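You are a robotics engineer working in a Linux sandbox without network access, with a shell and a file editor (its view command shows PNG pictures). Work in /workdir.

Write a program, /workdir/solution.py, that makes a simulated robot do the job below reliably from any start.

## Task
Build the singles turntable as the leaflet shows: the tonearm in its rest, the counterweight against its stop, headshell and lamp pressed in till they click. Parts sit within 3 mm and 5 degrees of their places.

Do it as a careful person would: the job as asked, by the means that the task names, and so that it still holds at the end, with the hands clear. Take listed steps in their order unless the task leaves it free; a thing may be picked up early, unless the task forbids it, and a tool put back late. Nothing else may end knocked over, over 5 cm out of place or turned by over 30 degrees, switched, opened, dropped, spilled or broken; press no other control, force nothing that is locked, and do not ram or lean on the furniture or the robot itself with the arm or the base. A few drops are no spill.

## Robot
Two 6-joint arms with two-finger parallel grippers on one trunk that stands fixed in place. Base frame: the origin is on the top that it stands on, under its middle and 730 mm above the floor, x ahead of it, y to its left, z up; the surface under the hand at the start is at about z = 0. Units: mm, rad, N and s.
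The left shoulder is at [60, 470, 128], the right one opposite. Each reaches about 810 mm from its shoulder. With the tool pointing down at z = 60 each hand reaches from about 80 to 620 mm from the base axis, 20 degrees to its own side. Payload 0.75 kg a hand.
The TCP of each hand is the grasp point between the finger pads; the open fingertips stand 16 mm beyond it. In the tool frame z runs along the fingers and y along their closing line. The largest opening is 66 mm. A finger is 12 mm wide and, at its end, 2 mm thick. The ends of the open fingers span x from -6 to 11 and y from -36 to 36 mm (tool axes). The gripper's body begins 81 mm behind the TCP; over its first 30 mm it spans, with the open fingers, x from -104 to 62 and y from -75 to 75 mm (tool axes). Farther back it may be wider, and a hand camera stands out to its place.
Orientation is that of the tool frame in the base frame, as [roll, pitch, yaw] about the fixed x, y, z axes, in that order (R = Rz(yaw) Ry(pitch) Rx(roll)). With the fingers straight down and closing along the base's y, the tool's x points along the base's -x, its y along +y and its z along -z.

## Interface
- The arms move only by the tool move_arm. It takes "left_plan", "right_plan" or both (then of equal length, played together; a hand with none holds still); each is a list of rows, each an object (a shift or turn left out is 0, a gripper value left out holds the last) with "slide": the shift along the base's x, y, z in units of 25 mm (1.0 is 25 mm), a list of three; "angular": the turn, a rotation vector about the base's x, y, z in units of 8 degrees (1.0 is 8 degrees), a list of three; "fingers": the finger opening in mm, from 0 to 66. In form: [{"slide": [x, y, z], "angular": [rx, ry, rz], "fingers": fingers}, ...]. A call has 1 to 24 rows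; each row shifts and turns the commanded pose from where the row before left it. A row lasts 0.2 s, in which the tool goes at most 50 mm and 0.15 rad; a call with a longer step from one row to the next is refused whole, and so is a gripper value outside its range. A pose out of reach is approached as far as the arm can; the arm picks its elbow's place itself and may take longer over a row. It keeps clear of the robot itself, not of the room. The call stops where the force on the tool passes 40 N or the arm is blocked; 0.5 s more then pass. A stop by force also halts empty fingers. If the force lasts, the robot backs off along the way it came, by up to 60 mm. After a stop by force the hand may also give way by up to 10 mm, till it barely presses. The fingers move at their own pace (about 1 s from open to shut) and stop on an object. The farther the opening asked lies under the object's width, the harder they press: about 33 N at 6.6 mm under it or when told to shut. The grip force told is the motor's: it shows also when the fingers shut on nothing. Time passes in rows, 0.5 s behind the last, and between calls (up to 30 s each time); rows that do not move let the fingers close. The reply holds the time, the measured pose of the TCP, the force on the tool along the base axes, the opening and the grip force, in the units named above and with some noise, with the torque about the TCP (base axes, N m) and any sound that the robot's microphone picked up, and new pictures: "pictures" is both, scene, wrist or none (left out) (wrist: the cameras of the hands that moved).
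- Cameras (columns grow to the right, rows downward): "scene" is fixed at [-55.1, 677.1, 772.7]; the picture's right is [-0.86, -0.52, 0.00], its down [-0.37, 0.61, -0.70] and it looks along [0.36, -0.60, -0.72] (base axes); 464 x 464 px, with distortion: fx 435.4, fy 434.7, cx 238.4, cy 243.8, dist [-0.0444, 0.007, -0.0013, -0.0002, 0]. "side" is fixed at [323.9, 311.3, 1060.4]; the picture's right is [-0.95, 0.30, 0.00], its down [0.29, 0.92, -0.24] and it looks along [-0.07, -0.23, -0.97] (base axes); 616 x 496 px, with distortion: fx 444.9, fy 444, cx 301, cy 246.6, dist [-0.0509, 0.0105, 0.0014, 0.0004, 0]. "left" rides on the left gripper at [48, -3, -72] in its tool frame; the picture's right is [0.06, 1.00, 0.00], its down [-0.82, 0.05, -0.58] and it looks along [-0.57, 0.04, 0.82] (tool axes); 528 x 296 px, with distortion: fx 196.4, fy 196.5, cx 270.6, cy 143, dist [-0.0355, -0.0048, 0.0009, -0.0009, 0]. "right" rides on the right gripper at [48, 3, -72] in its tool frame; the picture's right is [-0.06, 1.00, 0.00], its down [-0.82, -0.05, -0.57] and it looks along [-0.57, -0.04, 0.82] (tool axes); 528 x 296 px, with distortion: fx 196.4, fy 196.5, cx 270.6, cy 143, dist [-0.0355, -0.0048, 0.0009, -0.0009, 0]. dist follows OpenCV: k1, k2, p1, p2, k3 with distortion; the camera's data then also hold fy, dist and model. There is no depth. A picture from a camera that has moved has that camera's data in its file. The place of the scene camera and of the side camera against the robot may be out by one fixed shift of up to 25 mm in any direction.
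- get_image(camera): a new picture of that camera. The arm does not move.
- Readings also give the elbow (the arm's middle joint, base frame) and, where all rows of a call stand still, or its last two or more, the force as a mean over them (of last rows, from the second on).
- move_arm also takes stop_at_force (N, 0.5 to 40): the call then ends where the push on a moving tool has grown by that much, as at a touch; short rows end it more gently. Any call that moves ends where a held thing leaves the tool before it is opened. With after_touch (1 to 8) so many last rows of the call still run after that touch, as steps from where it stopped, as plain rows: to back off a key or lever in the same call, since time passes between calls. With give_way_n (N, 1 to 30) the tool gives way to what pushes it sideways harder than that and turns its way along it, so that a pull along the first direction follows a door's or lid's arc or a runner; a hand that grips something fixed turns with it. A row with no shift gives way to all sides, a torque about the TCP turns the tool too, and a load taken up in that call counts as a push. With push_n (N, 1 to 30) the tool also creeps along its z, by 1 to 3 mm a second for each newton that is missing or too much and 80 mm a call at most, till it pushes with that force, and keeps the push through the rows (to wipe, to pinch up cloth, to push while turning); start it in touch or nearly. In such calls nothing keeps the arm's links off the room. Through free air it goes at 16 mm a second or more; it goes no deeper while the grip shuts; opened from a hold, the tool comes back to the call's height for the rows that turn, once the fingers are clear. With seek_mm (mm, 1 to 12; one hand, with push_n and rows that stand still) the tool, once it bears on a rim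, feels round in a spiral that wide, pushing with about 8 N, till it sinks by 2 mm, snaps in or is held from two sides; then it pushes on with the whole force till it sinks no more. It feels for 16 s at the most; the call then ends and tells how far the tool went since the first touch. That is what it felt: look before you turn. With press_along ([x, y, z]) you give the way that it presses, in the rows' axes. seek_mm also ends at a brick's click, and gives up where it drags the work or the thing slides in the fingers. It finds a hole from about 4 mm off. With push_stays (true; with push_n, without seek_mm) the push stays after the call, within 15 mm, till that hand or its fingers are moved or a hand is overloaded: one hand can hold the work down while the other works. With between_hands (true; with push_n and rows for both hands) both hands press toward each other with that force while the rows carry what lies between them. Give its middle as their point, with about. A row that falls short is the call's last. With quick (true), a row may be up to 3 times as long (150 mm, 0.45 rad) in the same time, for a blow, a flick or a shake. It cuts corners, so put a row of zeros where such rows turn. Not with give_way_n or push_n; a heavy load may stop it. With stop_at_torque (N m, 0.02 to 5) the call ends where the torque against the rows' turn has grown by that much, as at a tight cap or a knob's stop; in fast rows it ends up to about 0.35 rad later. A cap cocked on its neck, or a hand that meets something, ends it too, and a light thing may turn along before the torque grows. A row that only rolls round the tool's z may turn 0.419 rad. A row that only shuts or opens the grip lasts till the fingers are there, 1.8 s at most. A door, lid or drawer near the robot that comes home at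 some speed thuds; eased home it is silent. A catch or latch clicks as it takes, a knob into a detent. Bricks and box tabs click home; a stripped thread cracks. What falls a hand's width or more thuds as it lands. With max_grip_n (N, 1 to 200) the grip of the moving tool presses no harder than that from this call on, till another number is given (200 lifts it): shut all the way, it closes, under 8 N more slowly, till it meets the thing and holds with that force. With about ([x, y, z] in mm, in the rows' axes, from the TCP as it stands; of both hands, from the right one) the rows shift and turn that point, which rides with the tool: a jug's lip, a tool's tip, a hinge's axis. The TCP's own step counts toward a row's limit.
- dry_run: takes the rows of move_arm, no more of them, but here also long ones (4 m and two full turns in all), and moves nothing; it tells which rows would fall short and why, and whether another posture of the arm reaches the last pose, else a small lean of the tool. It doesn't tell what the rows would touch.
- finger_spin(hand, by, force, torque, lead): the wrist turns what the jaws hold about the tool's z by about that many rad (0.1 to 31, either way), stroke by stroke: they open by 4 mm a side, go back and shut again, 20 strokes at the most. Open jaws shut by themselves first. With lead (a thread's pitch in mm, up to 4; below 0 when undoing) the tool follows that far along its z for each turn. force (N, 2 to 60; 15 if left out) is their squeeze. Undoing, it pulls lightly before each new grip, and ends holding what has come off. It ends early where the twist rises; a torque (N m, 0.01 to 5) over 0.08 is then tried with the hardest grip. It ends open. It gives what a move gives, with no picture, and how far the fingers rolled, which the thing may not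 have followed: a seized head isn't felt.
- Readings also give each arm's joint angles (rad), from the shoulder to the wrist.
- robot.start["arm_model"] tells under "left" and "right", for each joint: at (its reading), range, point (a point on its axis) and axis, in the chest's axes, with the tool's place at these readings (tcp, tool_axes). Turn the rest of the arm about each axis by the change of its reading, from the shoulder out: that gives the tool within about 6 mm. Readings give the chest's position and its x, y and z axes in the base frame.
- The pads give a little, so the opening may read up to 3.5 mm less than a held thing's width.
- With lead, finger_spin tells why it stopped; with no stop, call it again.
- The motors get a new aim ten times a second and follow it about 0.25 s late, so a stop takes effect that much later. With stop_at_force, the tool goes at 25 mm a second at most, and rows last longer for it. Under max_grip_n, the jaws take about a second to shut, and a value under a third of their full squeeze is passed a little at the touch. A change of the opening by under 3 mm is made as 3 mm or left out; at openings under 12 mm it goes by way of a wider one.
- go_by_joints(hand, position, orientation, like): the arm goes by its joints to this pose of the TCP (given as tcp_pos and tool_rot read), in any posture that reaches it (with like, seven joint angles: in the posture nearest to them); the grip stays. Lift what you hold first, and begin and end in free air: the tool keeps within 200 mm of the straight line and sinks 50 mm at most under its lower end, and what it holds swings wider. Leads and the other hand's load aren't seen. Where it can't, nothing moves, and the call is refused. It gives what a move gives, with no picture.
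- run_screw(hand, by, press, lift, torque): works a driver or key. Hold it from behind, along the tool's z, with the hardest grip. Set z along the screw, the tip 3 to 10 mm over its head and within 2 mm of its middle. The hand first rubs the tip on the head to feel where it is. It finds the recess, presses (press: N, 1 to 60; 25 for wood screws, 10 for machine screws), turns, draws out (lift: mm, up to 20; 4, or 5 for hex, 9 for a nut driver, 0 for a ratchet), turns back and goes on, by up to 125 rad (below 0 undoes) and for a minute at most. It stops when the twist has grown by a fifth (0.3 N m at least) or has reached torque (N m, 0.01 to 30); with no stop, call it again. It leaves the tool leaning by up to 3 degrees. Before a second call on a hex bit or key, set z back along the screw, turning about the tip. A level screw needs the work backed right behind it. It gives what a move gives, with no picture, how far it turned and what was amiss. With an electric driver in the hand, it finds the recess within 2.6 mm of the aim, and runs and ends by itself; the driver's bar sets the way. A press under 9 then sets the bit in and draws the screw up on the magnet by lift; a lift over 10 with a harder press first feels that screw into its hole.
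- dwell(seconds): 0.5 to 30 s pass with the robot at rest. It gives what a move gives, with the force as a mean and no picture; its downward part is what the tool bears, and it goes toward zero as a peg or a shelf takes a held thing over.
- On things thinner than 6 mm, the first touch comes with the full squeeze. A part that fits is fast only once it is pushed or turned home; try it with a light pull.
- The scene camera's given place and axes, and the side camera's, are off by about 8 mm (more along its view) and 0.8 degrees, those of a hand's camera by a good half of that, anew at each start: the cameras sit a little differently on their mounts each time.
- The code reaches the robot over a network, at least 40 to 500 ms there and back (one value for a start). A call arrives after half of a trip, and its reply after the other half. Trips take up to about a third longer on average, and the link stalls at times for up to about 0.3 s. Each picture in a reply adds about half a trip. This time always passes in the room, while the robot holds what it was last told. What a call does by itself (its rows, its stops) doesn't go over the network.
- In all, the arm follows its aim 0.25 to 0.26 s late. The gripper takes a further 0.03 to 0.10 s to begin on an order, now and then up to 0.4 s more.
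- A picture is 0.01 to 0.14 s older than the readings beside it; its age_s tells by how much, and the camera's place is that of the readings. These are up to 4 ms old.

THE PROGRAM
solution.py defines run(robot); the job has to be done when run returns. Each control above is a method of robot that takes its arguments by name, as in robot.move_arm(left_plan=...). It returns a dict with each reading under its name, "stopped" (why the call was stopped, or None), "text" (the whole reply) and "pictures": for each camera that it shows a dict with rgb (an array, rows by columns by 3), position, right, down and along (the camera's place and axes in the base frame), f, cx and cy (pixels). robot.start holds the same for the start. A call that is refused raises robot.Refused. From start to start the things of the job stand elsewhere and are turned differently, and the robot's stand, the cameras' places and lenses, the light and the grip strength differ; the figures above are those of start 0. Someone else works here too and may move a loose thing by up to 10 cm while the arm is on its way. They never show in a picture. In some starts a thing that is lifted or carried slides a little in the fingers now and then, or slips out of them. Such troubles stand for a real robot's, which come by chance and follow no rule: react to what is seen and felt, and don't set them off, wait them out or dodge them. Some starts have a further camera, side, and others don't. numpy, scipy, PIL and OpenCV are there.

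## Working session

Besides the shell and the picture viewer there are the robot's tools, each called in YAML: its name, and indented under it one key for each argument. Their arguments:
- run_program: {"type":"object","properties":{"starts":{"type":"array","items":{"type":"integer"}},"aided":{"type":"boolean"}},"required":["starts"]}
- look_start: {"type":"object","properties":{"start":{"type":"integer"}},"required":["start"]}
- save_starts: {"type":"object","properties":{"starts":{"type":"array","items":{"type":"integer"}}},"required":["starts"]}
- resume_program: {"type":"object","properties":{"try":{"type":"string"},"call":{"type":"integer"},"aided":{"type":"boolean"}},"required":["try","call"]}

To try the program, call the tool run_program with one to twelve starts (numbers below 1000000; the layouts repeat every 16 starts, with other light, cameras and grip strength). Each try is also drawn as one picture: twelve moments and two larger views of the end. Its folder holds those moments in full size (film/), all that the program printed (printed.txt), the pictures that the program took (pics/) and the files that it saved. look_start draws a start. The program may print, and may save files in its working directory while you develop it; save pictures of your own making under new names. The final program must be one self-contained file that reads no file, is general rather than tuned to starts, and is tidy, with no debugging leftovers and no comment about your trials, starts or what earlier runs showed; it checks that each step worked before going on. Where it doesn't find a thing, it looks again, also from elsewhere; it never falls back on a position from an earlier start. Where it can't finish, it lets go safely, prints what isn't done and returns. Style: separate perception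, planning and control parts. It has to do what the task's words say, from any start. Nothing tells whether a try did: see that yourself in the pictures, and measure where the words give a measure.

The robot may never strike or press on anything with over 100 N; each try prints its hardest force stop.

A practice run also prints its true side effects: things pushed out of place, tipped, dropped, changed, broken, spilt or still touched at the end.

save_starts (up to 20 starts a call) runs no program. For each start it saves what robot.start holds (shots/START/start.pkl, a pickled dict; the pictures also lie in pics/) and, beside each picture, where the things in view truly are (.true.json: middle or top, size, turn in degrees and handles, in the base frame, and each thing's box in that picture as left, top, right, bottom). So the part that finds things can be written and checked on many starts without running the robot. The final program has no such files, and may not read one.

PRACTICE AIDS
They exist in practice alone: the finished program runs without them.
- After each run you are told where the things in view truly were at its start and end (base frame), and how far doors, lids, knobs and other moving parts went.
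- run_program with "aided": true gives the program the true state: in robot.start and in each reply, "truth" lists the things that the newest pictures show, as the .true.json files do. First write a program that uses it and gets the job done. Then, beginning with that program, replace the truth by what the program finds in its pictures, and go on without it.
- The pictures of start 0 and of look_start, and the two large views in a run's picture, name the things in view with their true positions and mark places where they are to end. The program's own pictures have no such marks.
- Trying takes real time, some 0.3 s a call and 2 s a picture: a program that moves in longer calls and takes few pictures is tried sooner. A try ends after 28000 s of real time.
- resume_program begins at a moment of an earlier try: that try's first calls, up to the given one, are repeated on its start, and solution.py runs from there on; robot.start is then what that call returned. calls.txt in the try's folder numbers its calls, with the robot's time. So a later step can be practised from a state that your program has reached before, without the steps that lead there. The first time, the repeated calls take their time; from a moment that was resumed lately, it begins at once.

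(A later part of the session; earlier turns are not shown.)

```bash
cd /workdir && cat src/50_plan.py
```

```text
# ======================================================================================
# Planning
# ======================================================================================

class Unable(Exception):
    """A step cannot be done as things stand."""


class Blocked(Unable):
    """An arm has no clear way to where it is to go."""


STANDOFF = 55
LEEWAY = 1.5        # by how much nearer than at first planned a hand may come to things, if need be
BOTH_WAYS = (0, 180)
MAKESHIFT = 8       # the cost of a grip in which a part cannot be seated


def spins(step):
    return [Pose(turn(Z, angle)) for angle in range(0, 360, step)]


def pointing(compass, tilt):
    """The tool's axes when it points down, leaning by tilt toward a compass direction that its camera faces."""
    return turn(Z, compass) @ turn(Y, 180 - tilt)


def backed(tool, distance):
    return tool @ Pose(t=-distance * Z)


@dataclass(eq=False)
class Grip:
    """A way to hold a part: its pose in the tool's frame, the spot between the pads and its width there."""
    held: Pose
    spot: np.ndarray
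    width: float
    cost: float = 0.0

    @property
    def least(self):
        """The least opening that the fingers can read while they hold the part."""
        return max(self.width - 6, 2)

    @property
    def pads(self):
        return self.spot + np.outer((-0.5, 0.5), self.width * Y)

    def holding(self, held):
        return Grip(held, self.spot, self.width, self.cost)


def grips(middle, across, width, cost=0.0, rolls=(0,), leans=range(0, 360, 10)):
    """The grips from all sides that close along a line through a part, from deep ones to those at the very tips."""
    found = []
    for lean, roll, depth in itertools.product(leans, rolls, (4, 8, 11, 13)):
        R, spot = swing(Y, across) @ turn(Y, lean) @ turn(Z, roll), np.r_[PAD[:2], depth]
        found.append(Grip(Pose(R, middle - R @ spot).inv, spot, width, cost + (depth - 4) ** 2 / 40))
    return found


def makeshifts(middle, across, width, leans=range(0, 360, 20), cost=0):
    """Grips that serve only to get a part up from an awkward place."""
    return grips(middle, across, width, MAKESHIFT + cost, BOTH_WAYS, leans)


def in_view(options):
    """The grips of a slim part, dearer the more the hand's own camera would see it end on."""
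    for grip in options:
        grip.cost += (max(40 - degrees_between(grip.held.inv(EYE), Z), 0) / 10) ** 2
    return options


@dataclass
class Misfit:
    """How a part lies against its seat: mm across the way that it goes on, mm short along it, and degrees of tilt."""
    aside: float
    short: float
    tilt: float

    @property
    def none(self):
        return self.aside < 2.8 and abs(self.short) < 3 and self.tilt < 4.8


@dataclass
class Part:
    """What the job needs to know of a part. Its seat, and the way that it goes on, are in its mate's frame."""
    grips: list
    alike: list         # the turns that leave it as it was
    mate: str
    seat: Pose
    way: np.ndarray
    depth: float        # how far before its seat it first meets its mate
    guides: tuple       # the points of it that have to be in line with its mate
    rests: tuple        # the directions in it that may point up when it lies ready to be taken and seated
    forces: tuple = (7,)        # the pushes that the fingers give it in turn, once it has entered
    button: np.ndarray = None   # where shut fingertips can press it home
    play: tuple = (1, 1, 1)     # by how many degrees it may turn on its seat
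    clicks: bool = False
    glides: bool = False        # whether it runs level along its mate up to a stop
    spins: bool = False

    def seats(self, mate):
        return [mate @ self.seat @ turn_ for turn_ in (spins(15) if self.spins else self.alike)]

    def nearest_seat(self, mate, pose):
        return min(self.seats(mate), key=lambda seat: np.linalg.norm(seat.R - pose.R))

    def misfit(self, mate, pose):
        seat, way = self.nearest_seat(mate, pose), mate.R @ self.way
        off = seat(self.guides) - pose(self.guides)
        return Misfit(np.linalg.norm(off - np.outer(off @ way, way), axis=1).max(), (off @ way).min(),
                      degrees_between(seat.R[:, 2], pose.R[:, 2]))

    def has_entered(self, misfit):
        return misfit.aside < 5 and misfit.short < self.depth - 4 and misfit.tilt < 12

    def slack(self, along):
        """How it may shift on its mate, if by so many mm along its way."""
        return spread(np.maximum(along * np.abs(self.way), 0.6), self.play)


PARTS = {
    "hub": Part(grips(35.5 * Z, Y, 50) + grips(58 * Z, Y, 6.6, 7) + makeshifts(14 * Z, Y, 6.5)
                + makeshifts(35.5 * Z + 17 * Y, Z, 11.7, [0]), spins(15),
                *SEATS["hub"], -Z, 28, (ORIGIN, 30 * Z), (X + Z, Z - X, X, -X)),
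    "platter": Part(grips(20 * Z, X + Y, 40.3) + makeshifts(15 * Z, X + Y, 40.3), spins(90),
                    *SEATS["platter"], -Z, 36, (10 * Z, 30 * Z), (Z,), play=(1, 1, 15), spins=True),
    "adapter": Part(grips(5.5 * Z, Y, 37) + grips(7.5 * Z, Y, 37, 1.5) + makeshifts(7 * Z + 11 * Y, Z, 14, [0]), spins(15),
                    *SEATS["adapter"], -Z, 20.8, (ORIGIN, 15 * Z), (Z,)),
    "tonearm": Part(grips(22 * Z, Y, 25.8, 0, BOTH_WAYS) + grips(11 * Z, X, 25.8, 3, BOTH_WAYS)
                    + grips(TUBE - 26 * X, Y, 8.4, 5, BOTH_WAYS) + makeshifts(TUBE - 26 * X, Z, 8.4)
                    + makeshifts(19 * Z + 4 * Y, Z, 37.7, [0]) + makeshifts(19 * Z - 4 * Y, Z, 37.7, [180]), [Pose()],
                    *SEATS["tonearm"], -Z, 20.9, (ORIGIN, TUBE + REST - PIVOT), (Z,), play=(1, 2.5, 1)),
    "weight": Part(grips(ORIGIN, Y, 31.5) + makeshifts(10 * Y, Z, 20.6, [0]),
                   spins(15) + [spin @ Pose(turn(X, 180)) for spin in spins(15)],
                   *SEATS["weight"], -X, 29.1, (-10 * Z, 10 * Z), (Z, -Z, X, -X), glides=True),
    "headshell": Part(grips(np.array([-28, 0, -3]), Y, 18, 0, BOTH_WAYS) + makeshifts(np.array([-36, 0, -9]), Y, 16.3)
                      + makeshifts(np.array([-28, 0, -5]), Z, 18.9) + makeshifts(np.array([-21.3, 0, 1]), X, 54), [Pose()],
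                      *SEATS["headshell"], X, 10, (5 * X, -15 * X), (Z,),
                      (8, 12, 15, 18, 21, 25, 30), clicks=True),
    "lamp": Part(in_view([grip for at in (17, 21, 26, 31, 37) for grip in grips(at * Z, Y, 14, abs(at - 26) / 10)])
                 + makeshifts(23.5 * Z, Z, 47, [0]) + makeshifts(3.5 * Z, Y, 4.6, cost=3), spins(15),
                 *SEATS["lamp"], -Z, 10.9, (ORIGIN, 20 * Z), (X, -X),
                 (6, 9, 12), button=47 * Z, clicks=True)}


def as_it_rests(name, pose):
    """A loose part's pose, trued up where it stands or lies about level; a round one gets a level y axis."""
    shape, axis = SHAPES[name], pose.R[:, 2]
    rests = [Z, -Z] + ([unit(axis * [1, 1, 0])] if shape.is_round and abs(axis[2]) < 0.5 else [])
    R = next((swing(axis, rest) for rest in rests if degrees_between(axis, rest) < 6), np.eye(3)) @ pose.R
    if shape.is_round:
        R = swing(Z, R[:, 2]) @ turn(Z, bearing(R[:, 2]) if abs(R[2, 2]) < 0.999 else 0)
    return Pose(R, pose(shape.centre) - R @ shape.centre)


@dataclass
class Stance:
    """A hand at a part, to take it or to leave it."""
    hand: str
    grip: Grip
    tool: Pose
    opening: float
    cost: float


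PARKING_SPOTS = sorted((np.array([x, y, 0]) for x in range(130, 480, 45) for y in range(-495, 496, 45)),
                       key=lambda spot: np.hypot(0.5 * (spot[0] - 250), spot[1]))


def home(world, hand):
    """The angles at which an arm waits, out of the other's way."""
    linkage = world.linkages[hand]
    return linkage.solve(Pose(pointing(0, 0), linkage.base.t + [230, 0, 110]))


class Planner:
    """Finds clear poses and ways for one hand among the things, with the other arm at home or as given."""

    def __init__(self, world, hand, other=None, leeway=0.0):
        self.world, self.hand, self.linkage, self.leeway = world, hand, world.linkages[hand], leeway
        other = other or Posture(home(world, OTHER[hand]), WIDEST)
        tool = world.tool(OTHER[hand], other.angles)
        self.things = world.standing()
        self.things.update({name: (SHAPES[name], tool @ world.mean[name]) for name in world.children(OTHER[hand])})
        self.load = [(SHAPES[name], world.mean[name]) for name in world.children(hand)]
        self.robot = [(MAST, Pose()), (GRIPPER, tool), *finger_parts(tool, other.gap),
                      *arm_parts(world.linkages[OTHER[hand]], other.angles)]

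    def clearance(self, angles, opening, load=(), without=(), enough=15.0):
        """How near the arm and its load, a list of (shape, pose in the tool), come to anything."""
        tool = self.world.tool(self.hand, angles)
        foot, upper, fore = arm_parts(self.linkage, angles)
        near = [thing for name, thing in self.things.items() if name not in without] + self.robot + [foot]
        moving = [(part, 0) for part in finger_parts(tool, opening)] + [((GRIPPER, tool), 5), (fore, 10)]
        moving += [((shape, tool @ held), 0) for shape, held in load]
        least = min([height_over_table(*part) - margin for part, margin in moving]
                    + [enough, gap_between((GRIPPER, tool), upper, enough)])
        for (part, margin), thing in itertools.product(moving, near):
            if least > -3:
                least = min(least, gap_between(part, thing, least + margin) - margin)
        return least

    def reach(self, tool):
        """The angles for a pose of the tool and how awkward they are, or None."""
        angles = self.world.angles_for(self.hand, tool)
        room = self.linkage.room(angles)
        if room < 0.04:
            return None
        stretch = max(1.1 - angles[2] + self.linkage.crank, 0)
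        return angles, (max(0.35 - room, 0) / 0.15) ** 2 + (stretch / 0.4) ** 2 + (angles[3] / 1.2) ** 2 + (angles[5] / 4) ** 2

    # ---- stances

    def stance(self, name, grip, poses, away, under=np.inf):
        """The best stance at a part in any of some like poses; away is how the part moves there or from there."""
        options = []
        for tool in (pose @ grip.held.inv for pose in poses):
            reached = lean_cost(tool) < under and self.reach(tool)
            if reached:
                options.append((lean_cost(tool) + reached[1], tool))
        best = None
        for (cost, tool), (spare, extra) in itertools.product(sorted(options, key=lambda pair: pair[0]), ((18, 0), (9, 1.5))):
            opening = min(grip.width + spare, WIDEST)
            if cost + extra < under:
                cost += extra + self._crowding(name, grip, tool, opening, away)
                if cost < under:
                    best, under = Stance(self.hand, grip, tool, opening, cost), cost
        return best

    def _crowding(self, name, grip, tool, opening, away):
        """The cost of how near the hand comes to other things at a stance, and on its ways there and back."""
        if min(gap_between(part, (SHAPES[name], tool @ grip.held), 4)
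               for part in finger_parts(tool, opening) + [(GRIPPER, tool)]) < 2 - self.leeway:
            return np.inf
        checks = [(tool, opening, 0.6), (tool, grip.width, 0.6), (backed(tool, 5), opening, 2),
                  (backed(tool, 20), opening, 3), (backed(tool, STANDOFF), opening, 4),
                  (tool.moved(away / 3), grip.width, 1.5), (tool.moved(away), grip.width, 3)]
        cost = 0
        for pose, gap, least in checks:
            reached = self.reach(pose)
            clear = self.clearance(reached[0], gap, without=[name], enough=least + 4) if reached else -9
            if clear < least - self.leeway:
                return np.inf
            cost = max(cost, 4 * (1 - (clear - least) / 4) ** 2)
        return cost

    def taking(self, name, grip, under=np.inf):
        pose = as_it_rests(name, self.world.pose(name))
        return self.stance(name, grip, [pose @ turn_ for turn_ in PARTS[name].alike], 45 * Z, under)

    def leaving(self, name, grip, under=np.inf):
        part, mate = PARTS[name], self.world.pose(PARTS[name].mate)
        return self.stance(name, grip, part.seats(mate), -(part.depth + 15) * mate.R @ part.way, under)

    def parking(self, name, grip, ups, under=np.inf, room=30, takers=HANDS):
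        """A stance that lays a held part, with one of some directions up, on a free spot within a taker's reach."""
        shape = SHAPES[name]
        spots = [spot for spot in PARKING_SPOTS if np.linalg.norm(spot - self.linkage.base.t) < 680
                 and any(np.linalg.norm(spot - self.world.linkages[hand].base.t) < 635 for hand in takers)]
        for level in (Pose(swing(up, Z)) for up in ups):
            fingers = finger_parts(level @ grip.held.inv, min(grip.width + 18, WIDEST))
            lift = max(-height_over_table(shape, level), *(2 - height_over_table(*finger) for finger in fingers))
            poses = [spin @ level.moved(lift * Z - level(shape.centre) * [1, 1, 0]) for spin in spins(30)]
            free = (self._free(name, [pose.moved(spot) for pose in poses], room) for spot in spots)
            for placed in itertools.islice(filter(None, free), 12 * (least_lean_cost(grip, poses) < under)):
                stance = self.stance(name, grip, placed, 45 * Z, under)
                if stance:
                    return stance
        return None

    def _free(self, name, poses, room):
        """Those of a part's poses that keep so far away from all else."""
        others = [thing for other, thing in self.things.items() if other != name] + [(MAST, Pose())]
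        return [pose for pose in poses if all(gap_between((SHAPES[name], pose), other, room) >= room for other in others)]

    def poking(self, name):
        """The best stance with the shut fingertips on a part's button, or None."""
        pose, best = self.world.pose(name), None
        for compass, tilt in itertools.product(range(0, 360, 30), (0, 12)):
            R = pointing(compass, tilt)
            tool = Pose(R, pose(PARTS[name].button) - R @ FINGERTIP)
            reached = [self.reach(backed(tool, back)) for back in (0, STANDOFF)]
            if all(reached) and all(self.clearance(each[0], 0, without=[name]) > 5 for each in reached):
                cost = reached[0][1] + tilt / 6
                if not best or cost < best.cost:
                    best = Stance(self.hand, None, tool, 0, cost)
        return best

    # ---- ways

    def route(self, start, goal, opening):
        """The postures to pass from start to goal through free air: as low as is safe, else by some detour."""
        ends = [(angles, self.clearance(angles, opening, self.load)) for angles in (start, goal)]

        def spare(stops, least):
            """The clearance on a way beyond what is wanted, which is less near the ends; exact only down to least."""
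            found = np.inf
            for a, b in itertools.pairwise(stops):
                for angles in np.linspace(a, b, 2 + int(self._distance(a, b) / 20)):
                    wanted = min(15, *(clear - 1.5 + 0.2 * self._distance(angles, end) for end, clear in ends))
                    found = min(found, self.clearance(angles, opening, self.load) - wanted)
                    if found < least:
                        return found
            return found

        far = bool(np.linalg.norm(self.linkage.pose(start).t - self.linkage.pose(goal).t) > 100)
        best, best_spare = None, -7
        for height in (0, 110, 140, 180, 230, 290, 350)[far:]:
            stops = [start, self._raised(start, height), self._raised(goal, height), goal]
            found = spare(stops, best_spare)
            if found >= 0:
                return stops[1:]
            if found > best_spare:
                best, best_spare = stops, found
        if best_spare < -3:
            best = self._detour(start, goal, lambda a, b: spare([a, b], -2) > -2) or best
        if not best:
            raise Blocked("no clear way for the arm")
        return best[1:]

    def _detour(self, start, goal, is_clear):
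        """A way found by growing random clear steps from both ends till they meet, with its corners cut; or None."""
        trees, anchors = ([[start]], [[goal]]), np.array([start, goal, home(self.world, self.hand)])
        for attempt in range(900):
            own, other = trees[attempt % 2], trees[1 - attempt % 2]
            target = RANDOM.dirichlet((0.4, 0.4, 0.3)) @ anchors + RANDOM.normal([0, -0.1, 0, 0, 0, 0], [0.25] * 5 + [0.6])
            path = min(own, key=lambda path: self._distance(path[-1], target))
            step = path[-1] + (target - path[-1]) * min(RANDOM.uniform(30, 120) / self._distance(path[-1], target), 1)
            if self.linkage.room(step) > 0.04 and is_clear(step, path[-1]):
                own.append(path + [step])
                rest = min(other, key=lambda path: self._distance(path[-1], step))
                if is_clear(rest[-1], step):
                    return cut_corners((own[-1] + rest[::-1])[::1 if own is trees[0] else -1], is_clear)
        return None

    def _distance(self, a, b):
        return float(np.linalg.norm((a - b) * [450, 450, 400, 200, 200, 110]))

    def _raised(self, angles, height):
        """The posture that has the tool at least this high, drawn toward the shoulder where the arm falls short."""
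        tool = self.linkage.pose(angles)
        rise = max(height - tool.t[2], 0)
        for share in (0, 0.3, 0.6, 1):
            inward = unit((self.linkage.base.t - tool.t) * [1, 1, 0]) * share * rise
            raised = self.linkage.solve(tool.moved(rise * Z + inward), angles)
            if self.linkage.room(raised) > 0:
                return raised
        return angles

    def viewpoints(self, target, start, distance=70, earlier=(), without=(), along=Z):
        """Yield (cost, hand, angles) for views of a point, the best first: about along a line, and unlike earlier ones."""
        queue = []
        for compass, tilt, further in itertools.product(range(0, 360, 30), range(-45, 61, 15), (0, 40)):
            tool = backed(Pose(pointing(compass, tilt), target), distance + further)
            reached = self.reach(tool)
            if reached:
                eye = tool(EYE)
                repeated = sum(max(1 - degrees_between(eye - target, other - target) / 45, 0) for other in earlier)
                cost = reached[1] + self._distance(start, reached[0]) / 200 + 8 * repeated + further / 15
                cost += 8 * (1 - abs(unit(eye - target) @ along)) + (tilt / 45) ** 2
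                heapq.heappush(queue, (cost, tuple(reached[0]), tuple(eye)))
        things = [thing for name, thing in self.things.items() if name not in without] + self.robot
        things = [(shape.solids, pose) for shape, pose in things]
        spots = target + 10 * np.array([ORIGIN, X, -X, Y, -Y])
        while queue:
            cost, angles, eye = heapq.heappop(queue)
            if not eye:
                yield cost, self.hand, np.array(angles)
            elif self.clearance(np.array(angles), WIDEST) >= 15:
                free = cast(things, np.array(eye), unit(spots - eye)).distance > np.linalg.norm(spots - eye, axis=1) - 12
                heapq.heappush(queue, (cost + 10 * (1 - free.mean()), angles, ()))


def cut_corners(stops, is_clear):
    """A way without the stops that it can do without."""
    if len(stops) < 3:
        return stops
    onward = next((index for index in range(len(stops) - 1, 1, -1) if is_clear(stops[0], stops[index])), 1)
    return stops[:1] + cut_corners(stops[onward:], is_clear)


def lean_cost(tool):
    """A tool works best pointing down."""
    lean = np.degrees(np.arccos(np.clip(-tool.R[2, 2], -1, 1)))
    return (lean / 22) ** 2 + (max(lean - 50, 0) / 8) ** 2 if lean < 80 else np.inf


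def least_lean_cost(grip, poses):
    return min(lean_cost(pose @ grip.held.inv) for pose in poses)


def nearest_tool(poses, held, like):
    """The tool's pose for that one of a part's like poses which needs the least turn from an earlier choice."""
    return min((pose @ held.inv for pose in poses), key=lambda tool: np.linalg.norm(tool.R - like.R))


@dataclass
class Handover:
    """The stances of two hands that meet in mid-air, and the cost of that and of seating the part after it."""
    giving: Stance
    taking: Stance
    cost: float


HANDING, PARKING, STRANDED = 12, 18, 50     # the costs of a handover, of a new grip from the table, and of neither


def seating_grips(world, name):
    """The grips that suit a part's seat, each after the least that it can cost there, the cheapest first."""
    seats = PARTS[name].seats(world.pose(PARTS[name].mate))
    bounds = [(grip.cost + least_lean_cost(grip, seats), grip) for grip in PARTS[name].grips]
    return sorted((pair for pair in bounds if pair[0] < MAKESHIFT), key=lambda pair: pair[0])


class Relay:
    """Plans how a part gets from a giver's grip into one that seats it: by way of the other hand, or of the table."""

    def __init__(self, world, name, giver, leeway=0.0):
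        self.world, self.name, self.least, self.onward = world, name, 4 - leeway, {}
        self.giver, self.taker = (Planner(world, hand, leeway=leeway) for hand in (giver, OTHER[giver]))
        part, options = PARTS[name], seating_grips(world, name)
        self.seaters = [planner.hand for planner in (self.giver, self.taker)
                        if any(planner.leaving(name, grip, 12) for _, grip in options[:24])]
        self.detour = np.inf
        if self.seaters == [giver]:
            self.back = Relay(world, name, OTHER[giver])
            self.detour = PARKING + 4 if any(self.back.parking(grip, 12) for _, grip in options[:2]) else np.inf
            options += [(HANDING + grip.cost - MAKESHIFT, grip) for grip in part.grips if grip.cost >= MAKESHIFT]
        self.options = [(bound, grip, grip.holding(grip.held @ turn_)) for bound, grip in options
                        for turn_ in part.alike[::2 if len(part.alike) > 4 else 1]]
        self.axes = np.array([turned.held.R[2] for _, _, turned in self.options]).reshape(-1, 3)
        self.probes = np.array([turned.held.inv(self._edges(turned.width)) for _, _, turned in self.options])

    def parking(self, grip, under):
        """The giver's stance to lay the part ready for a hand that can seat it, if that costs under so much."""
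        return self.giver.parking(self.name, grip, PARTS[self.name].rests, under, takers=self.seaters)

    @staticmethod
    def _edges(width):
        """Points along the edges of the open and the shut fingers."""
        return np.vstack([pose(shape.solids[0].corners[:4] * (1 - share) + shape.solids[0].corners[4:] * share)
                          for opening in (width, width + 12) for shape, pose in finger_parts(Pose(), opening)
                          for share in (0, 0.15, 0.35)])

    def handover(self, grip, under):
        """The best handover from a grip, if it costs under so much."""
        facing = np.flatnonzero(self.axes @ grip.held.R[2] < 0.25)
        if not len(facing):
            return None
        probes = grip.held(self.probes[facing])
        gaps = np.min([shape.distance(pose.inv(probes.reshape(-1, 3))).reshape(len(facing), -1).min(1)
                       for shape, pose in finger_parts(Pose(), grip.width)], 0)
        best, tries = None, 0
        bounds = np.array([self.options[index][0] for index in facing]) + HANDING + self._tightness(gaps)
        for bound, index in sorted(zip(bounds, facing)):
            if bound >= under or tries > (8 if best else 16):
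                break
            least, second, turned = self.options[index]
            cost = HANDING + self._tightness(self._gap(grip, turned))
            if cost + least < under:
                cost += self._onward(second, least)
                meeting = cost < under and self._meeting(grip, turned, under - cost)
                tries += cost < under or second.cost >= MAKESHIFT
                if meeting:
                    best = Handover(*meeting, cost + meeting[0].cost)
                    under = best.cost - 0.5
        return best

    def _tightness(self, gap):
        return np.where(gap < self.least, np.inf, (9 - np.minimum(gap, 9)) ** 2 / 8)

    def _onward(self, grip, least):
        """The cost of getting the part from one of the taker's grips to its seat."""
        if grip not in self.onward and grip.cost < MAKESHIFT:
            stance = self.taker.leaving(self.name, grip, 20)
            self.onward[grip] = grip.cost + stance.cost if stance else least + self.detour
        elif grip not in self.onward:
            handover = self.back.handover(grip, HANDING + 8)
            self.onward[grip] = least - HANDING + handover.cost if handover else np.inf
        return self.onward[grip]

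    def _gap(self, first, second):
        """How near the two hands come to each other, as the one closes in and the other lets go."""
        def hand(grip, spare, back):
            tool = backed(grip.held.inv, back)
            return [(part, 0) for part in finger_parts(tool, min(grip.width + spare, WIDEST))] + [((GRIPPER, tool), 5)]

        if min(gap_between(part, (SHAPES[self.name], Pose()), 4) for part, _ in hand(second, 12, 0)) < 2:
            return 0.0
        least = 9.0
        for one, other in (((0, 0), (12, 0)), ((0, 0), (0, 0)), ((12, 0), (0, 0)), ((0, 0), (12, 15)), ((12, 15), (0, 0))):
            for (a, margin), (b, more) in itertools.product(hand(first, *one), hand(second, *other)):
                if least > self.least:
                    least = min(least, gap_between(a, b, least + margin + more) - margin - more)
        return least

    def _meeting(self, first, second, under):
        """The stances of the giver and the taker at the handiest place to meet, or None."""
        giver, taker = self.giver, self.taker
        across = unit(first.held.R[2] - second.held.R[2])
        onward = unit(taker.linkage.base.t - giver.linkage.base.t)
        options = []
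        for roll, yaw, x, z in itertools.product(range(0, 360, 30), (-25, 0, 25), (250, 340), (200, 280)):
            pose = Pose(turn(Z, yaw) @ turn(onward, roll) @ swing(across, onward), (x, 0, z))
            tools = [pose @ grip.held.inv for grip in (first, second)]
            reached = [max(tool.R[2, 2] for tool in tools) < 0.2 and each.reach(tool)
                       for each, tool in zip((giver, taker), tools)]
            if all(reached):
                options.append((0.3 * (reached[0][1] + reached[1][1]) + (z - 200) / 200, tools, reached[0][0]))
        for cost, tools, angles in sorted(options, key=lambda option: option[0])[:8]:
            near = Planner(self.world, taker.hand, Posture(angles, first.width))
            ways = [taker.reach(backed(tools[1], back)) for back in (STANDOFF, 22, 0)]
            if (cost < under and all(ways) and giver.reach(backed(tools[0], STANDOFF))
                    and giver.clearance(angles, first.width, [(SHAPES[self.name], first.held)], [self.name]) >= 15
                    and all(near.clearance(way[0], second.width, (), [self.name], 3) >= 2 for way in ways)):
                return [Stance(each.hand, grip, tool, min(grip.width + 12, WIDEST), cost)
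                        for each, grip, tool in zip((giver, taker), (first, second), tools)]
        return None


def choose_grip(world, name, leeway=0.0):
    """The best stance to take a part: to seat it with that hand, else with the other, else to lay it ready; or None."""
    part = PARTS[name]
    loose = [as_it_rests(name, world.pose(name)) @ turn_ for turn_ in part.alike]
    seats = part.seats(world.pose(part.mate))
    planners = [Planner(world, hand, leeway=leeway) for hand in HANDS]
    bounds = [(grip.cost + least_lean_cost(grip, loose), least_lean_cost(grip, seats), grip) for grip in part.grips]
    best, under = None, 30.0
    for (first, last, grip), planner in itertools.product(sorted(bounds, key=lambda each: each[0] + each[1]), planners):
        take = (grip.cost < MAKESHIFT and first + last < under
                and planner.taking(name, grip, under - grip.cost - last))
        leave = take and planner.leaving(name, grip, under - grip.cost - take.cost)
        if leave:
            best, under = take, grip.cost + take.cost + leave.cost - 0.3
    if under < HANDING + 3:
        return best
    relays, found, under = {hand: Relay(world, name, hand, leeway) for hand in HANDS}, 0, under if best else np.inf
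    for (first, _, grip), planner in itertools.product(sorted(bounds, key=lambda each: each[0]), planners):
        allowed = min(under - HANDING, 25)
        take = found < 4 and first < allowed and planner.taking(name, grip, allowed - grip.cost)
        if take:
            cost = grip.cost + take.cost
            onward = min(under - cost, STRANDED)
            parked = relays[planner.hand].parking(grip, min(onward - PARKING, 12))
            onward = PARKING + parked.cost if parked else onward
            handover = relays[planner.hand].handover(grip, onward)
            if parked or handover or not best:
                best, under = take, cost + (handover.cost if handover else onward) - 1
                found += under < HANDING + PARKING
    return best
```

```bash
cd /workdir && cat src/20_models.py dev/dims.json dev/build.py
```

```text
# ======================================================================================
# The things. Each is described in its own frame; the kit's frames have x to its back and z up.
# ======================================================================================

(TABLE, TEAL, MAT, BLACK, SILVER, STEEL, BRASS, WOOD, RED, YELLOW, WHITE, BAND, DULL, HOLE, PAPER, FINGER,
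 UNKNOWN) = range(17)
NONDESCRIPT = (DULL, UNKNOWN)

# For each material: its mean lightness, red against green and yellow against blue, then the lower triangle
# of the Cholesky factor of their covariance.
TONES = np.array([
$TONES])
TONE_MEAN = TONES[:, :3]
TONE_WHITENING = np.linalg.inv([[[a, 0, 0], [b, c, 0], [d, e, f]] for a, b, c, d, e, f in TONES[:, 3:]])
TONE_PEAK = np.log(np.linalg.det(TONE_WHITENING))

ORIGIN = np.zeros(3)
DECK = $ph
BEARING = np.array([$bx, $by, DECK])
SOCKET = np.array([$sx, $sy, DECK])
PIVOT = np.array([$vx, $vy, DECK])
REST = np.array([$rx, $ry, DECK])
TUBE = np.array([0, 0, $tz])


def hole(axis, through, radius):
    """The dark mouth of a hole in a face that looks along the axis."""
    return rod(axis, through, 0, 0.1, radius, HOLE)


def block(centre, half_x, half_y, heights, material, trust=1.0):
    x, y, z = centre
    return box((x - half_x, x + half_x), (y - half_y, y + half_y), np.add(heights, z), material, trust)


PLINTH = Shape([
    block(ORIGIN, $px, $py, ($pz0, DECK), TEAL, 0.5),
    block(ORIGIN, 110, 142, (0, $pz0), UNKNOWN, 0),
    rod(Z, BEARING, 0, 0.1, $matr, MAT),
    rod(Z, BEARING, 0, $bearh, $bearr, BRASS),
    hole(Z, BEARING + $bearh * Z, $bearo),
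    rod(Z, SOCKET, 0, $sh, $sr, BLACK),
    hole(Z, SOCKET + $sh * Z, 3.3),
    rod(Z, PIVOT, 0, $flh, $flr, SILVER),
    rod(Z, PIVOT, $flh, $vh, $vr, BLACK),
    rod(Z, PIVOT, $vh, $pinh, $pinr, STEEL),
    rod(Z, REST, 0, $rh, $rr, BLACK),
    block(REST, $rt, $rw, ($rh, $rb), BLACK),
    block(REST + $rm * Y, $rt, $rp, ($rb, $rtop), BLACK),
    block(REST - $rm * Y, $rt, $rp, ($rb, $rtop), BLACK)])

BOARD = Shape([
    block(ORIGIN, $bX, $bY, (0, $bh), WOOD),
    rod(Z, ($h1x, $h1y, 0), $bh, $h1h, $h1r, WOOD),
    hole(Z, ($h1x, $h1y, $h1h), $h1o),
    rod(Z, ($h2x, $h2y, 0), $bh, $h2h, $h2r, WOOD),
    hole(Z, ($h2x, $h2y, $h2h), $h2o),
    rod(Z, ($tx, $ty, 0), $bh, $th, $tr, WOOD, 0.5),
    rod(Z, ($tx, $ty, 0), $th, 46, 4.5, WOOD, 0),
    block(($fx, $ty, 0), 4, 8, ($bh, 60), UNKNOWN, 0),
    block(($kx, $ky, 0), $kX, $kY, ($bh, $kh), WOOD, 0.5)])

LEAFLET = Shape([
    Hull([(x + back, y, z) for x, z in (($Lx0, 0), ($Lx1, $Lh)) for y in (-$Lw, $Lw) for back in (0, 2)], PAPER, 0.3),
    *(Hull([(x, y + side, z) for x, z in (($Wx0, 0), ($Wx1, 0), ($Wx2, $Wh)) for side in (-1, 1)], PAPER, 0.3)
      for y in (-$Wy, $Wy))])

HUB = Shape([
    rod(Z, ORIGIN, 0, $hub0, $shr, STEEL),
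    rod(Z, ORIGIN, $hub0, $hub1, $hubr, WHITE),
    rod(Z, ORIGIN, $hub1, $hubT, $spr, STEEL),
    rod(Z, ORIGIN, $hubT, $hubL, $spr, STEEL, 0.5, $sptip)], is_round=True)

PLATTER = Shape([
    rod(Z, ORIGIN, $Pb0, $Pbh - 0.2, $Pbr, DULL, 0),
    rod(Z, ORIGIN, $Pbh - 0.2, $Pbh, $Pbr, SILVER),
    hole(Z, $Pbh * Z, $Po),
    *(block(ORIGIN, *half, heights, material, trust) for half in ((73, $Psw), ($Psw, 73))
      for heights, material, trust in ((($Psz0, $Psz1 - 0.2), DULL, 0), (($Psz1 - 0.2, $Psz1), SILVER, 1))),
    rod(Z, ORIGIN, 0, $Ph - 0.2, 87, DULL, 0, bore=71.5),
    rod(Z, ORIGIN, $Ph - 0.2, $Ph, $Pmr, BLACK, bore=$Pmi)])

ADAPTER = Shape([
    rod(Z, ORIGIN, 0, $ah1, $ar, YELLOW),
    rod(Z, ORIGIN, $ah1, $ah, $ar, YELLOW, 0.3, $ar2),
    hole(Z, $ah * Z, $ao),
    hole(-Z, ORIGIN, $ao0)], is_round=True)

TONEARM = Shape([
    rod(Z, ORIGIN, 0, $Hh, $Hr, SILVER),
    rod(X, TUBE, $fr1, 0, $tubr, SILVER),
    rod(X, TUBE, $fr0, $fr1, $frr, BLACK),
    rod(X, TUBE, 9, $st1, $str, BLACK),
    rod(X, TUBE, $st1, $stub1, $stubr, STEEL)])

WEIGHT = Shape([
    rod(Z, ORIGIN, -$cwh, $cwh, $cwr, BRASS),
    hole(Z, $cwh * Z, $cwo),
    hole(-Z, -$cwh * Z, $cwo)], is_round=True)

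HEADSHELL = Shape([
    box(($hs0, $hs1), (-$hsw, $hsw), ($hsz0, $hsz1), RED),
    box(($hb0, $hb1), (-$hbw, $hbw), ($hbz, $hsz0), RED),
    rod(X, ORIGIN, $cl0, $cl1, $clr, BLACK),
    rod(X, ORIGIN, $cl1, $pl1, $plr, STEEL)])

LAMP = Shape([
    rod(Z, ORIGIN, 0, $l0, $lpr, STEEL),
    rod(Z, ORIGIN, $l0, $l1, $lr, SILVER),
    rod(Z, ORIGIN, $l1, $l2, $lbr, BAND),
    rod(Z, ORIGIN, $l2, $l3, $lr, SILVER),
    rod(Z, ORIGIN, $l3, $lL, $lr, SILVER, 1.0, $lcr)], is_round=True)

SHAPES = {"plinth": PLINTH, "board": BOARD, "leaflet": LEAFLET, "hub": HUB, "platter": PLATTER, "adapter": ADAPTER,
          "tonearm": TONEARM, "weight": WEIGHT, "headshell": HEADSHELL, "lamp": LAMP}

# Where the parts that have a cradle on the board lie in it.
CRADLES = {"tonearm": Pose(t=($tx, $ty, $th)),
           "weight": Pose(turn(Y, 90), (70, -6, 32)),
           "headshell": Pose(t=(-50.5, -5, 39.5))}

# What each part goes onto, and its pose in that thing's frame when it sits there.
SEATS = {"hub": ("plinth", Pose(t=BEARING - 22.4 * Z)),
         "platter": ("hub", Pose(t=30.7 * Z)),
         "adapter": ("platter", Pose(t=26.1 * Z)),
         "tonearm": ("plinth", Pose(t=PIVOT + 27.2 * Z)),
         "weight": ("tonearm", Pose(turn(Y, 90), TUBE + 30.5 * X)),
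         "headshell": ("tonearm", Pose(t=TUBE - 121.3 * X)),
         "lamp": ("plinth", Pose(t=SOCKET + 2.4 * Z))}

STOCKED_BOARD = Shape(BOARD.solids + [solid.placed(pose) for name, pose in CRADLES.items()
                                      for solid in SHAPES[name].solids])

# The middle of each round part's bulk on its axis: turned end over end about it, the part looks much the same.
BULK = {"hub": 35.5, "adapter": 5.0, "lamp": 28.0}

# The middle of a finger's end, the middle of its pad and the hand's camera, in the tool's frame with the fingers shut.
FINGERTIP = np.array([2.2, 0, 16])
PAD = np.array([2.2, 0, 9])
EYE = np.array([48, 0, -72])
WIDEST = 66.0

# The robot: each finger in the tool's frame when shut, the gripper's body, the fingers' span, the mast and an arm.
FINGERS = [Shape([
    Hull([(x, side * y, 16) for x in (-2.72, 7.1) for y in (0, 1.67)]
         + [(x, side * y, -60) for x in (-30.39, 22.22) for y in (7.74, 35.26)], FINGER),
    rod(side * Y, (12, 0, -50), 4, 36, 14, UNKNOWN, 0),
    box((-22, 22), (side * 8, side * 38), (-81, -57), UNKNOWN, 0)]) for side in (-1, 1)]
GRIPPER = Shape([box((-38, 28), (-77, 77), (-106, -76), UNKNOWN, 0), box((20, 63), (-13, 13), (-94, -70), UNKNOWN, 0),
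                 box((-118, -36), (-26, 26), (-144, -96), UNKNOWN, 0), box((-42, 42), (-42, 42), (-215, -106), UNKNOWN, 0)])
SPAN = Shape([Hull([(x, y, 18) for x in (-5, 9) for y in (-37, 37)]
                   + [(x, y, -81) for x in (-34, 28) for y in (-72, 72)], UNKNOWN, 0)])
MAST = Shape([rod(Z, ORIGIN, 0, 75, 62, UNKNOWN, 0), rod(Z, ORIGIN, 75, 900, 36, UNKNOWN, 0)])
FOOT = Shape([rod(Z, ORIGIN, 0, 25, 125, UNKNOWN, 0), rod(Z, ORIGIN, 25, 150, 85, UNKNOWN, 0)])
UPPER_ARM = Shape([rod(Z, ORIGIN, 0, 306, 60, UNKNOWN, 0)])
FOREARM = Shape([rod(Z, ORIGIN, 0, 300, 45, UNKNOWN, 0, 40)])


def finger_parts(tool, opening):
    return [(finger, tool @ Pose(t=side * opening / 2 * Y)) for side, finger in zip((-1, 1), FINGERS)]


def arm_parts(linkage, angles):
    """The foot, the upper arm and the forearm as (shape, pose)."""
    shoulder, _, elbow, wrist = linkage.chain(angles)[0][:4]
    return [(FOOT, Pose(t=shoulder * [1, 1, 0])), (UPPER_ARM, Pose(swing(Z, elbow - shoulder), shoulder)),
            (FOREARM, Pose(swing(Z, wrist - elbow), elbow))]
{"ph": 45.83072641486533, "pz0": 10.0061199628758, "px": 116.17912573308725, "py": 148.63577460433783, "bx": 5.297442565892992, "by": 40.43372022146584, "matr": 90.92233782559737, "bearr": 11.600333476917285, "bearh": 4.3764497074120925, "bearo": 4.052965279287485, "sx": -96.79112249426781, "sy": -34.55016950801114, "sr": 9.168341227176136, "sh": 12.061985845914787, "vx": 70.71320891502138, "vy": -104.77353071942714, "flr": 20.43825885495827, "flh": 6.306651562993941, "vr": 14.585874926516771, "vh": 26.028022794866448, "pinr": 4.782750175490105, "pinh": 46.93454952034723, "rx": -21.62179725112554, "ry": -104.80176857567999, "rr": 3.5692407614598505, "rh": 47.12890908728978, "rw": 7.62994058275381, "rt": 3.7064489798479876, "rb":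 51.214721016840485, "rm": 6.902869680686963, "rp": 1.1357164743833454, "rtop": 60.91891548617663, "bh": 16, "bX": 120, "bY": 110, "h1x": 70.58304324242678, "h1y": 65.46101891241521, "h1r": 11.83676807193746, "h1h": 48.33350196219769, "h1o": 4.222108688879096, "h2x": -4.708036583652756, "h2y": 65.37975896831585, "h2r": 11.898108302770869, "h2h": 30.327217877506744, "h2o": 3.2137959564594203, "tx": 55.19669620392073, "ty": -76.55451738609699, "tr": 13.543764607422863, "th": 25.388978543707907, "fx": -43, "kx": -78.06925638114602, "ky": -5.051374988170461, "kX": 18.794517730746566, "kY": 11.71556710120415, "kh": 23.5067880741934, "Lx0": -91.68155803169985, "Lx1": 50.720176654870855, "Lh": 265, "Lw": 209.81984133448668, "hubr": 24.970061736757412, "hub0": 29.575573217185823, "hub1": 41.268856108132155, "spr": 3.308235138328041, "shr": 3.2342564630706305, "hubL": 77.2192662767755, "Pb0": 10.2, "Pbh": 25.329470356413083, "Pbr": 20.14466788254557, "Po": 3.3179616226745696, "Psw": 5.85, "Psz0": 16.0, "Psz1": 24.0, "Pm0": 24.329604592431505, "Pr": 84.94952445614159, "Pi": 73.08314355206939, "Ph": 24.848049797813584, "Pmr": 85.09602313798526, "Pmi": 73.01972019094316, "ar": 18.6, "ah": 15.0, "ah1": 11.0, "ar0": 18.5, "ar1": 11, "ah2": 13.4, "ar2": 4.0, "ao": 3.55, "ao0": 4.1, "Hr": 12.902926189710579, "Hh": 37.687607927891335, "tz": 29.43208291792674, "tubr": 4.195374836617082, "fr0": -125.48263510249775, "fr1": -108.8567460712186, "frr": 7.740968408838975, "st1": 19.651637261708352, "str": 7.661955828441461, "stubr": 4.808889942797481, "stub1": 48.75838617319612, "cwr": 15.752939410497268, "cwh": 10.30636560355507, "cwo": 4.994479938346115, "hs0": -48.36863074123748, "hs1": -10.69843320475427, "hsw": 9.35269554062927, "hsz0": 1.509739084175692, "hsz1": 4.327383051177332, "hb0":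 -44.29747049022539, "hb1": -12.732487500310631, "hbw": 8.1395623240052, "hbz": -14.60633168922059, "cl0": -11.885085992100857, "cl1": -4.747429599148017, "clr": 6.564060851693276, "plr": 3.493844166300659, "pl1": 5.681039135781497, "lr": 7.1, "l0": 12, "l1": 35, "l2": 41.5, "lL": 47, "lpr": 2.3, "lbr": 7.3, "lcr": 6.4, "Wx0": -98.75544452780521, "Wx1": 97.10565670331464, "Wx2": 6.339245094703492, "Wh": 184.28844948246677, "Wy": 209.06825623450672, "hubT": 74.73005704861086, "sptip": 1.8, "l3": 45.5}"""python dev/build.py [extra files]: concatenates src/ into solution.py"""
import glob,json,re,sys
NAMES='table teal mat black silver steel brass wood red yellow white band dull hole paper finger unknown'.split()
def fill(text,dims=None,digits=1):
    d=dims or json.load(open('/workdir/dev/dims.json')); T=json.load(open('/workdir/dev/tones.json'))
    text=text.replace('$TONES',''.join(('    ('+', '.join('%.3f'%v for v in t).replace('-0.000','0.000')+'),').ljust(80)+'# '+n+'\n' for t,n in zip(T,NAMES)))
    return re.sub(r'\$(\w+)',lambda m:'%g'%round(d[m[1]],digits) if digits==1 else repr(float(d[m[1]])),text)
def parts(): return [(f,fill(open(f).read()) if 'models' in f else open(f).read()) for f in sorted(glob.glob('/workdir/src/*.py'))]
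if __name__=='__main__':
    P=[t.strip('\n') for f,t in parts()]+[open(f).read() for f in sys.argv[1:]]
    open('/workdir/solution.py','w').write(P[0]+'\n\n'+'\n\n\n'.join(P[1:]).rstrip('\n')+'\n')
```

```bash
cd /workdir && cat src/35_world.py
```

```text
HANDS = ("left", "right")
OTHER = {"left": "right", "right": "left"}
FINGER_NAMES = {hand: [f"{hand} finger {index}" for index in (0, 1)] for hand in HANDS}

# Rounds of a fit: each is a search width and the falling tolerances with which edges are matched, in pixels.
NEAR = ((9, (4, 2.5, 1.8)), (5, (1.8, 1.3)), (4, (1, 0.8, 0.8)))
FAR = ((36, (20, 14, 10)), (20, (9, 6, 4))) + NEAR


def spread(shift, angle):
    """The independent ways in which a pose may be off, one a column, from their sizes in mm and degrees."""
    return np.diag(np.r_[np.broadcast_to(shift, 3), np.radians(np.broadcast_to(angle, 3))])


# How a thing may shift unseen: one that lies anyhow, and one that can only slide on the table.
TUMBLING = spread(4, 12)
SLIDING = spread((6, 6, 0.02), (0.01, 0.01, 3))


def slipping(held):
    """How a thing may shift in the fingers: it slides along the pads and turns about them."""
    lever = np.eye(6)
    lever[:3, 3:] = skew(PAD - held.t)
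    return lever @ spread((4, 0.4, 4), (2.5, 10, 2.5))


@dataclass
class Posture:
    """What an arm's motors read."""
    angles: np.ndarray
    gap: float


@dataclass(eq=False)
class View:
    """A hand camera's picture with the postures that both arms had."""
    hand: str
    picture: Picture
    postures: dict


class World:
    """A joint estimate of where the things are and of how the arms and their cameras differ from the readings.

    Each entry of mean is a Pose or a vector and has its rows in one covariance. A thing's pose is kept in the
    frame of its parent: the base (None), a hand or the thing that it sits on. Each view has an entry for the error
    of its own. A thing's slack is the spread of a shift that it may undergo unseen.
    """

    WANDER = spread(0.9, 0.25)

    def __init__(self, linkages, mounts):
        self.linkages = linkages
        self.mean, self.sizes, self.parent, self.slack, self.views = {}, {}, {}, {}, []
        self.covariance = np.zeros((0, 0))
        for hand in HANDS:
            offsets, sags = np.radians([1.2, 1.2, 1.5, 3, 2, 2]), np.full(6, 0.008)
            self._add((hand, "joints"), np.zeros(12), np.diag(np.r_[offsets, sags]))
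            self._add((hand, "tool"), Pose(), spread(2.0, 0.4))
            self._add((hand, "mount"), mounts[hand], spread(4.0, 0.4))

    # ---- bookkeeping

    def copy(self):
        other = copy.copy(self)
        for name in ("mean", "sizes", "parent", "slack", "views", "covariance"):
            setattr(other, name, getattr(self, name).copy())
        return other

    def adopt(self, other):
        vars(self).update(vars(other.copy()))

    def _rows(self, key):
        start = sum(itertools.islice(self.sizes.values(), list(self.sizes).index(key)))
        return slice(start, start + self.sizes[key])

    def _add(self, key, value, doubts):
        self.mean[key], self.sizes[key] = value, len(doubts)
        self.covariance = block_diag(self.covariance, doubts @ doubts.T)

    def _drop(self, key):
        rows = self._rows(key)
        self.covariance = np.delete(np.delete(self.covariance, rows, 0), rows, 1)
        del self.mean[key], self.sizes[key]

    def doubt(self, key, doubts):
        self.covariance[self._rows(key), self._rows(key)] += doubts @ doubts.T

    def loosen(self, name, share=1.0):
        self.doubt(name, share * self.slack[name])

    def put(self, name, pose, slack, parent=None, share=1.0):
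        """Set a thing anew, doubted by a share of its slack."""
        self.forget(name)
        self._add(name, pose, share * slack)
        self.parent[name], self.slack[name] = parent, slack

    def hold(self, name, hand, held):
        self.put(name, held, slipping(held), hand, 0.4)

    def forget(self, name):
        if name in self.parent:
            self._drop(name)
            del self.parent[name], self.slack[name]

    def add_view(self, view):
        """Take in a view; its error is the more like that of the hand's last view the nearer the two are."""
        last, share = self._last_view(view.hand, view.postures[view.hand].angles)
        self._add(view, np.zeros(6), np.sqrt(1 - share ** 2) * self.WANDER)
        if last:
            old, new = self._rows(last), self._rows(view)
            self.mean[view] = share * self.mean[last]
            self.covariance[new] += share * self.covariance[old]
            self.covariance[:, new] += share * self.covariance[:, old]
        self.views.append(view)
        for name in self.parent:
            self.doubt(name, spread(0.04, 0.01))

    def drop_views(self):
        """Let go of all views but each hand's last."""
        last = {view.hand: view for view in self.views}.values()
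        for view in self.views:
            if view not in last:
                self._drop(view)
        self.views = list(last)

    # ---- the arms

    def _last_view(self, hand, angles):
        for view in reversed(self.views):
            if view.hand == hand:
                then, now = map(self.linkages[hand].pose, (view.postures[hand].angles, angles))
                return view, 0.97 * np.exp(-now.apart(then, 250) / 200)
        return None, 0.0

    def _joint_errors(self, hand, angles):
        """How the offsets and the sags of the joints enter their true angles."""
        return np.hstack([np.eye(6), np.diag(self.linkages[hand].jacobian(angles)[2] / 300)])

    def tool(self, hand, angles, view=None):
        """The tool's true pose at these readings."""
        last, share = (view, 1.0) if view else self._last_view(hand, angles)
        true = angles + self._joint_errors(hand, angles) @ self.mean[hand, "joints"]
        pose = self.linkages[hand].pose(true) @ self.mean[hand, "tool"]
        return pose.nudged(share * self.mean[last]) if last else pose

    def angles_for(self, hand, pose, like=None):
        """The readings at which the tool truly has this pose, or None out of reach."""
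        linkage = self.linkages[hand]
        true = linkage.solve(pose @ self.mean[hand, "tool"].inv, like)
        if true is None:
            return None
        angles = true - self._joint_errors(hand, true) @ self.mean[hand, "joints"]
        for _ in range(2):
            slopes = linkage.jacobian(true) / [[200], [200], [200], [1], [1], [1]]
            miss = self.tool(hand, angles).step_to(pose) / [200, 200, 200, 1, 1, 1]
            angles = angles + np.linalg.solve(slopes.T @ slopes + 1e-4 * np.eye(6), slopes.T @ miss)
        return angles

    def view_tool(self, view, hand=None):
        hand = hand or view.hand
        return self.tool(hand, view.postures[hand].angles, view if hand == view.hand else None)

    def camera(self, view):
        return self.view_tool(view) @ self.mean[view.hand, "mount"]

    # ---- the things

    def _parent_pose(self, name, view):
        parent = self.parent[name]
        return Pose() if parent is None else self.view_tool(view, parent) if parent in HANDS else self.pose(parent)

    def pose(self, name, view=None):
        """A thing's pose in the base frame; a held thing needs the view that tells its hand's posture."""
        return self._parent_pose(name, view) @ self.mean[name]

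    def centre(self, name):
        return self.pose(name)(SHAPES[name].centre)

    def children(self, parent):
        return [name for name in self.parent if self.parent[name] == parent]

    def family(self, name):
        """A thing and all that rides on it."""
        return [name] + [rider for child in self.children(name) for rider in self.family(child)]

    def standing(self, without=()):
        """The things that no hand holds, by name, as (shape, pose)."""
        return {name: (SHAPES[name], self.pose(name)) for name, parent in self.parent.items()
                if parent not in HANDS and name not in without}

    def scene(self, view, without=()):
        """All that a view may show, by name, as (solids, pose)."""
        things = {name: (SHAPES[name].solids, self.pose(name, view)) for name in self.parent if name not in without}
        things["mast"] = MAST.solids, Pose()
        for hand, posture in view.postures.items():
            tool = self.view_tool(view, hand)
            for index, (shape, pose) in enumerate(arm_parts(self.linkages[hand], posture.angles)):
                things[f"{hand} arm {index}"] = shape.solids, pose
            if hand != view.hand:
                things["other hand"] = GRIPPER.solids + ([] if self.children(hand) else SPAN.solids), tool
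            if hand == view.hand or self.children(hand):
                for name, (shape, pose) in zip(FINGER_NAMES[hand], finger_parts(tool, posture.gap)):
                    things[name] = shape.solids, pose
        return things

    # ---- fitting to pictures

    def _linearise(self, view, names, search):
        """The edges of the named things in a view, and how they move in it with each entry of the estimate."""
        scene, camera = self.scene(view), self.camera(view)
        order, things = list(scene), list(scene.values())
        measure_cast(view.picture, things, camera)
        edges = Edges(view.picture, things, camera, [order.index(name) for name in names if name in scene], search)
        if not len(edges.owner):
            return None
        slopes = edges.slopes(camera)

        def effect(origin, axes=np.eye(3)):
            return np.c_[slopes @ axes, np.cross(edges.world - origin, slopes) @ axes]

        jacobian = np.zeros((len(slopes), len(self.covariance)))
        jacobian[:, self._rows((view.hand, "mount"))] = -effect(camera.t, self.view_tool(view).R)
        edges.names = np.array(order, object)[edges.owner]
        for name in set(edges.names) & set(self.parent):
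            own, link = edges.names == name, name
            while link in self.parent:
                jacobian[own, self._rows(link)] = effect(scene[link][1].t, self._parent_pose(link, view).R)[own]
                link = self.parent[link]
        for hand, posture in view.postures.items():
            carried = np.isin(edges.names, FINGER_NAMES[hand] + self.children(hand))[:, None] - 1.0 * (hand == view.hand)
            tool = self.view_tool(view, hand)
            last, share = (view, 1.0) if hand == view.hand else self._last_view(hand, posture.angles)
            by_joints = self.linkages[hand].jacobian(posture.angles) @ self._joint_errors(hand, posture.angles)
            jacobian[:, self._rows((hand, "tool"))] = carried * effect(tool.t, tool.R)
            jacobian[:, self._rows((hand, "joints"))] = carried * effect(tool.t) @ by_joints
            if last:
                jacobian[:, self._rows(last)] = carried * effect(tool.t) * share
        _, solid, count = np.unique(edges.owner * 100 + edges.solid, return_inverse=True, return_counts=True)
        edges.weight = edges.trust / (1 + count[solid] / 40)
        return edges, jacobian

    def fit(self, views, names, rounds=NEAR):
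        """Bring the estimate into line with the edges of the named things in the views, and tell each one's support."""
        prior = np.linalg.inv(self.covariance)
        total = np.zeros(len(prior))
        for search, blurs in rounds:
            seen = [pair for pair in (self._linearise(view, names, search) for view in views) if pair]
            step = np.zeros(len(prior))
            for blur in blurs:
                information, pull = prior.copy(), -prior @ total
                for edges, jacobian in seen:
                    offset, sure = edges.assign(jacobian @ step, blur)
                    weighted = jacobian * (0.6 * sure * edges.weight / blur ** 2)[:, None]
                    information += weighted.T @ jacobian
                    pull += weighted.T @ offset
                step = np.linalg.solve(information, pull)
            total += step
            for key, value in self.mean.items():
                change = step[self._rows(key)]
                self.mean[key] = value.nudged(change) if isinstance(value, Pose) else value + change
        self.covariance = np.linalg.inv(information)
        self.covariance = (self.covariance + self.covariance.T) / 2
        found, count = dict.fromkeys(names, 0.0), dict.fromkeys(names, 0.0)
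        for edges, jacobian in seen:
            sure = edges.assign(jacobian @ step, 0.9)[1]
            for name in names:
                own = edges.names == name
                found[name] += edges.trust[own] @ sure[own]
                count[name] += edges.trust[own].sum()
        return {name: Support(found[name] / max(count[name], 1e-6), count[name]) for name in names}


@dataclass
class Support:
    """The share of a thing's edges that the pictures bear out, and how many were in view."""
    share: float
    count: float

    @property
    def weak(self):
        return self.count > 15 and self.share < 0.6

    @property
    def denies(self):
        return self.count > 15 and self.share < 0.3
```

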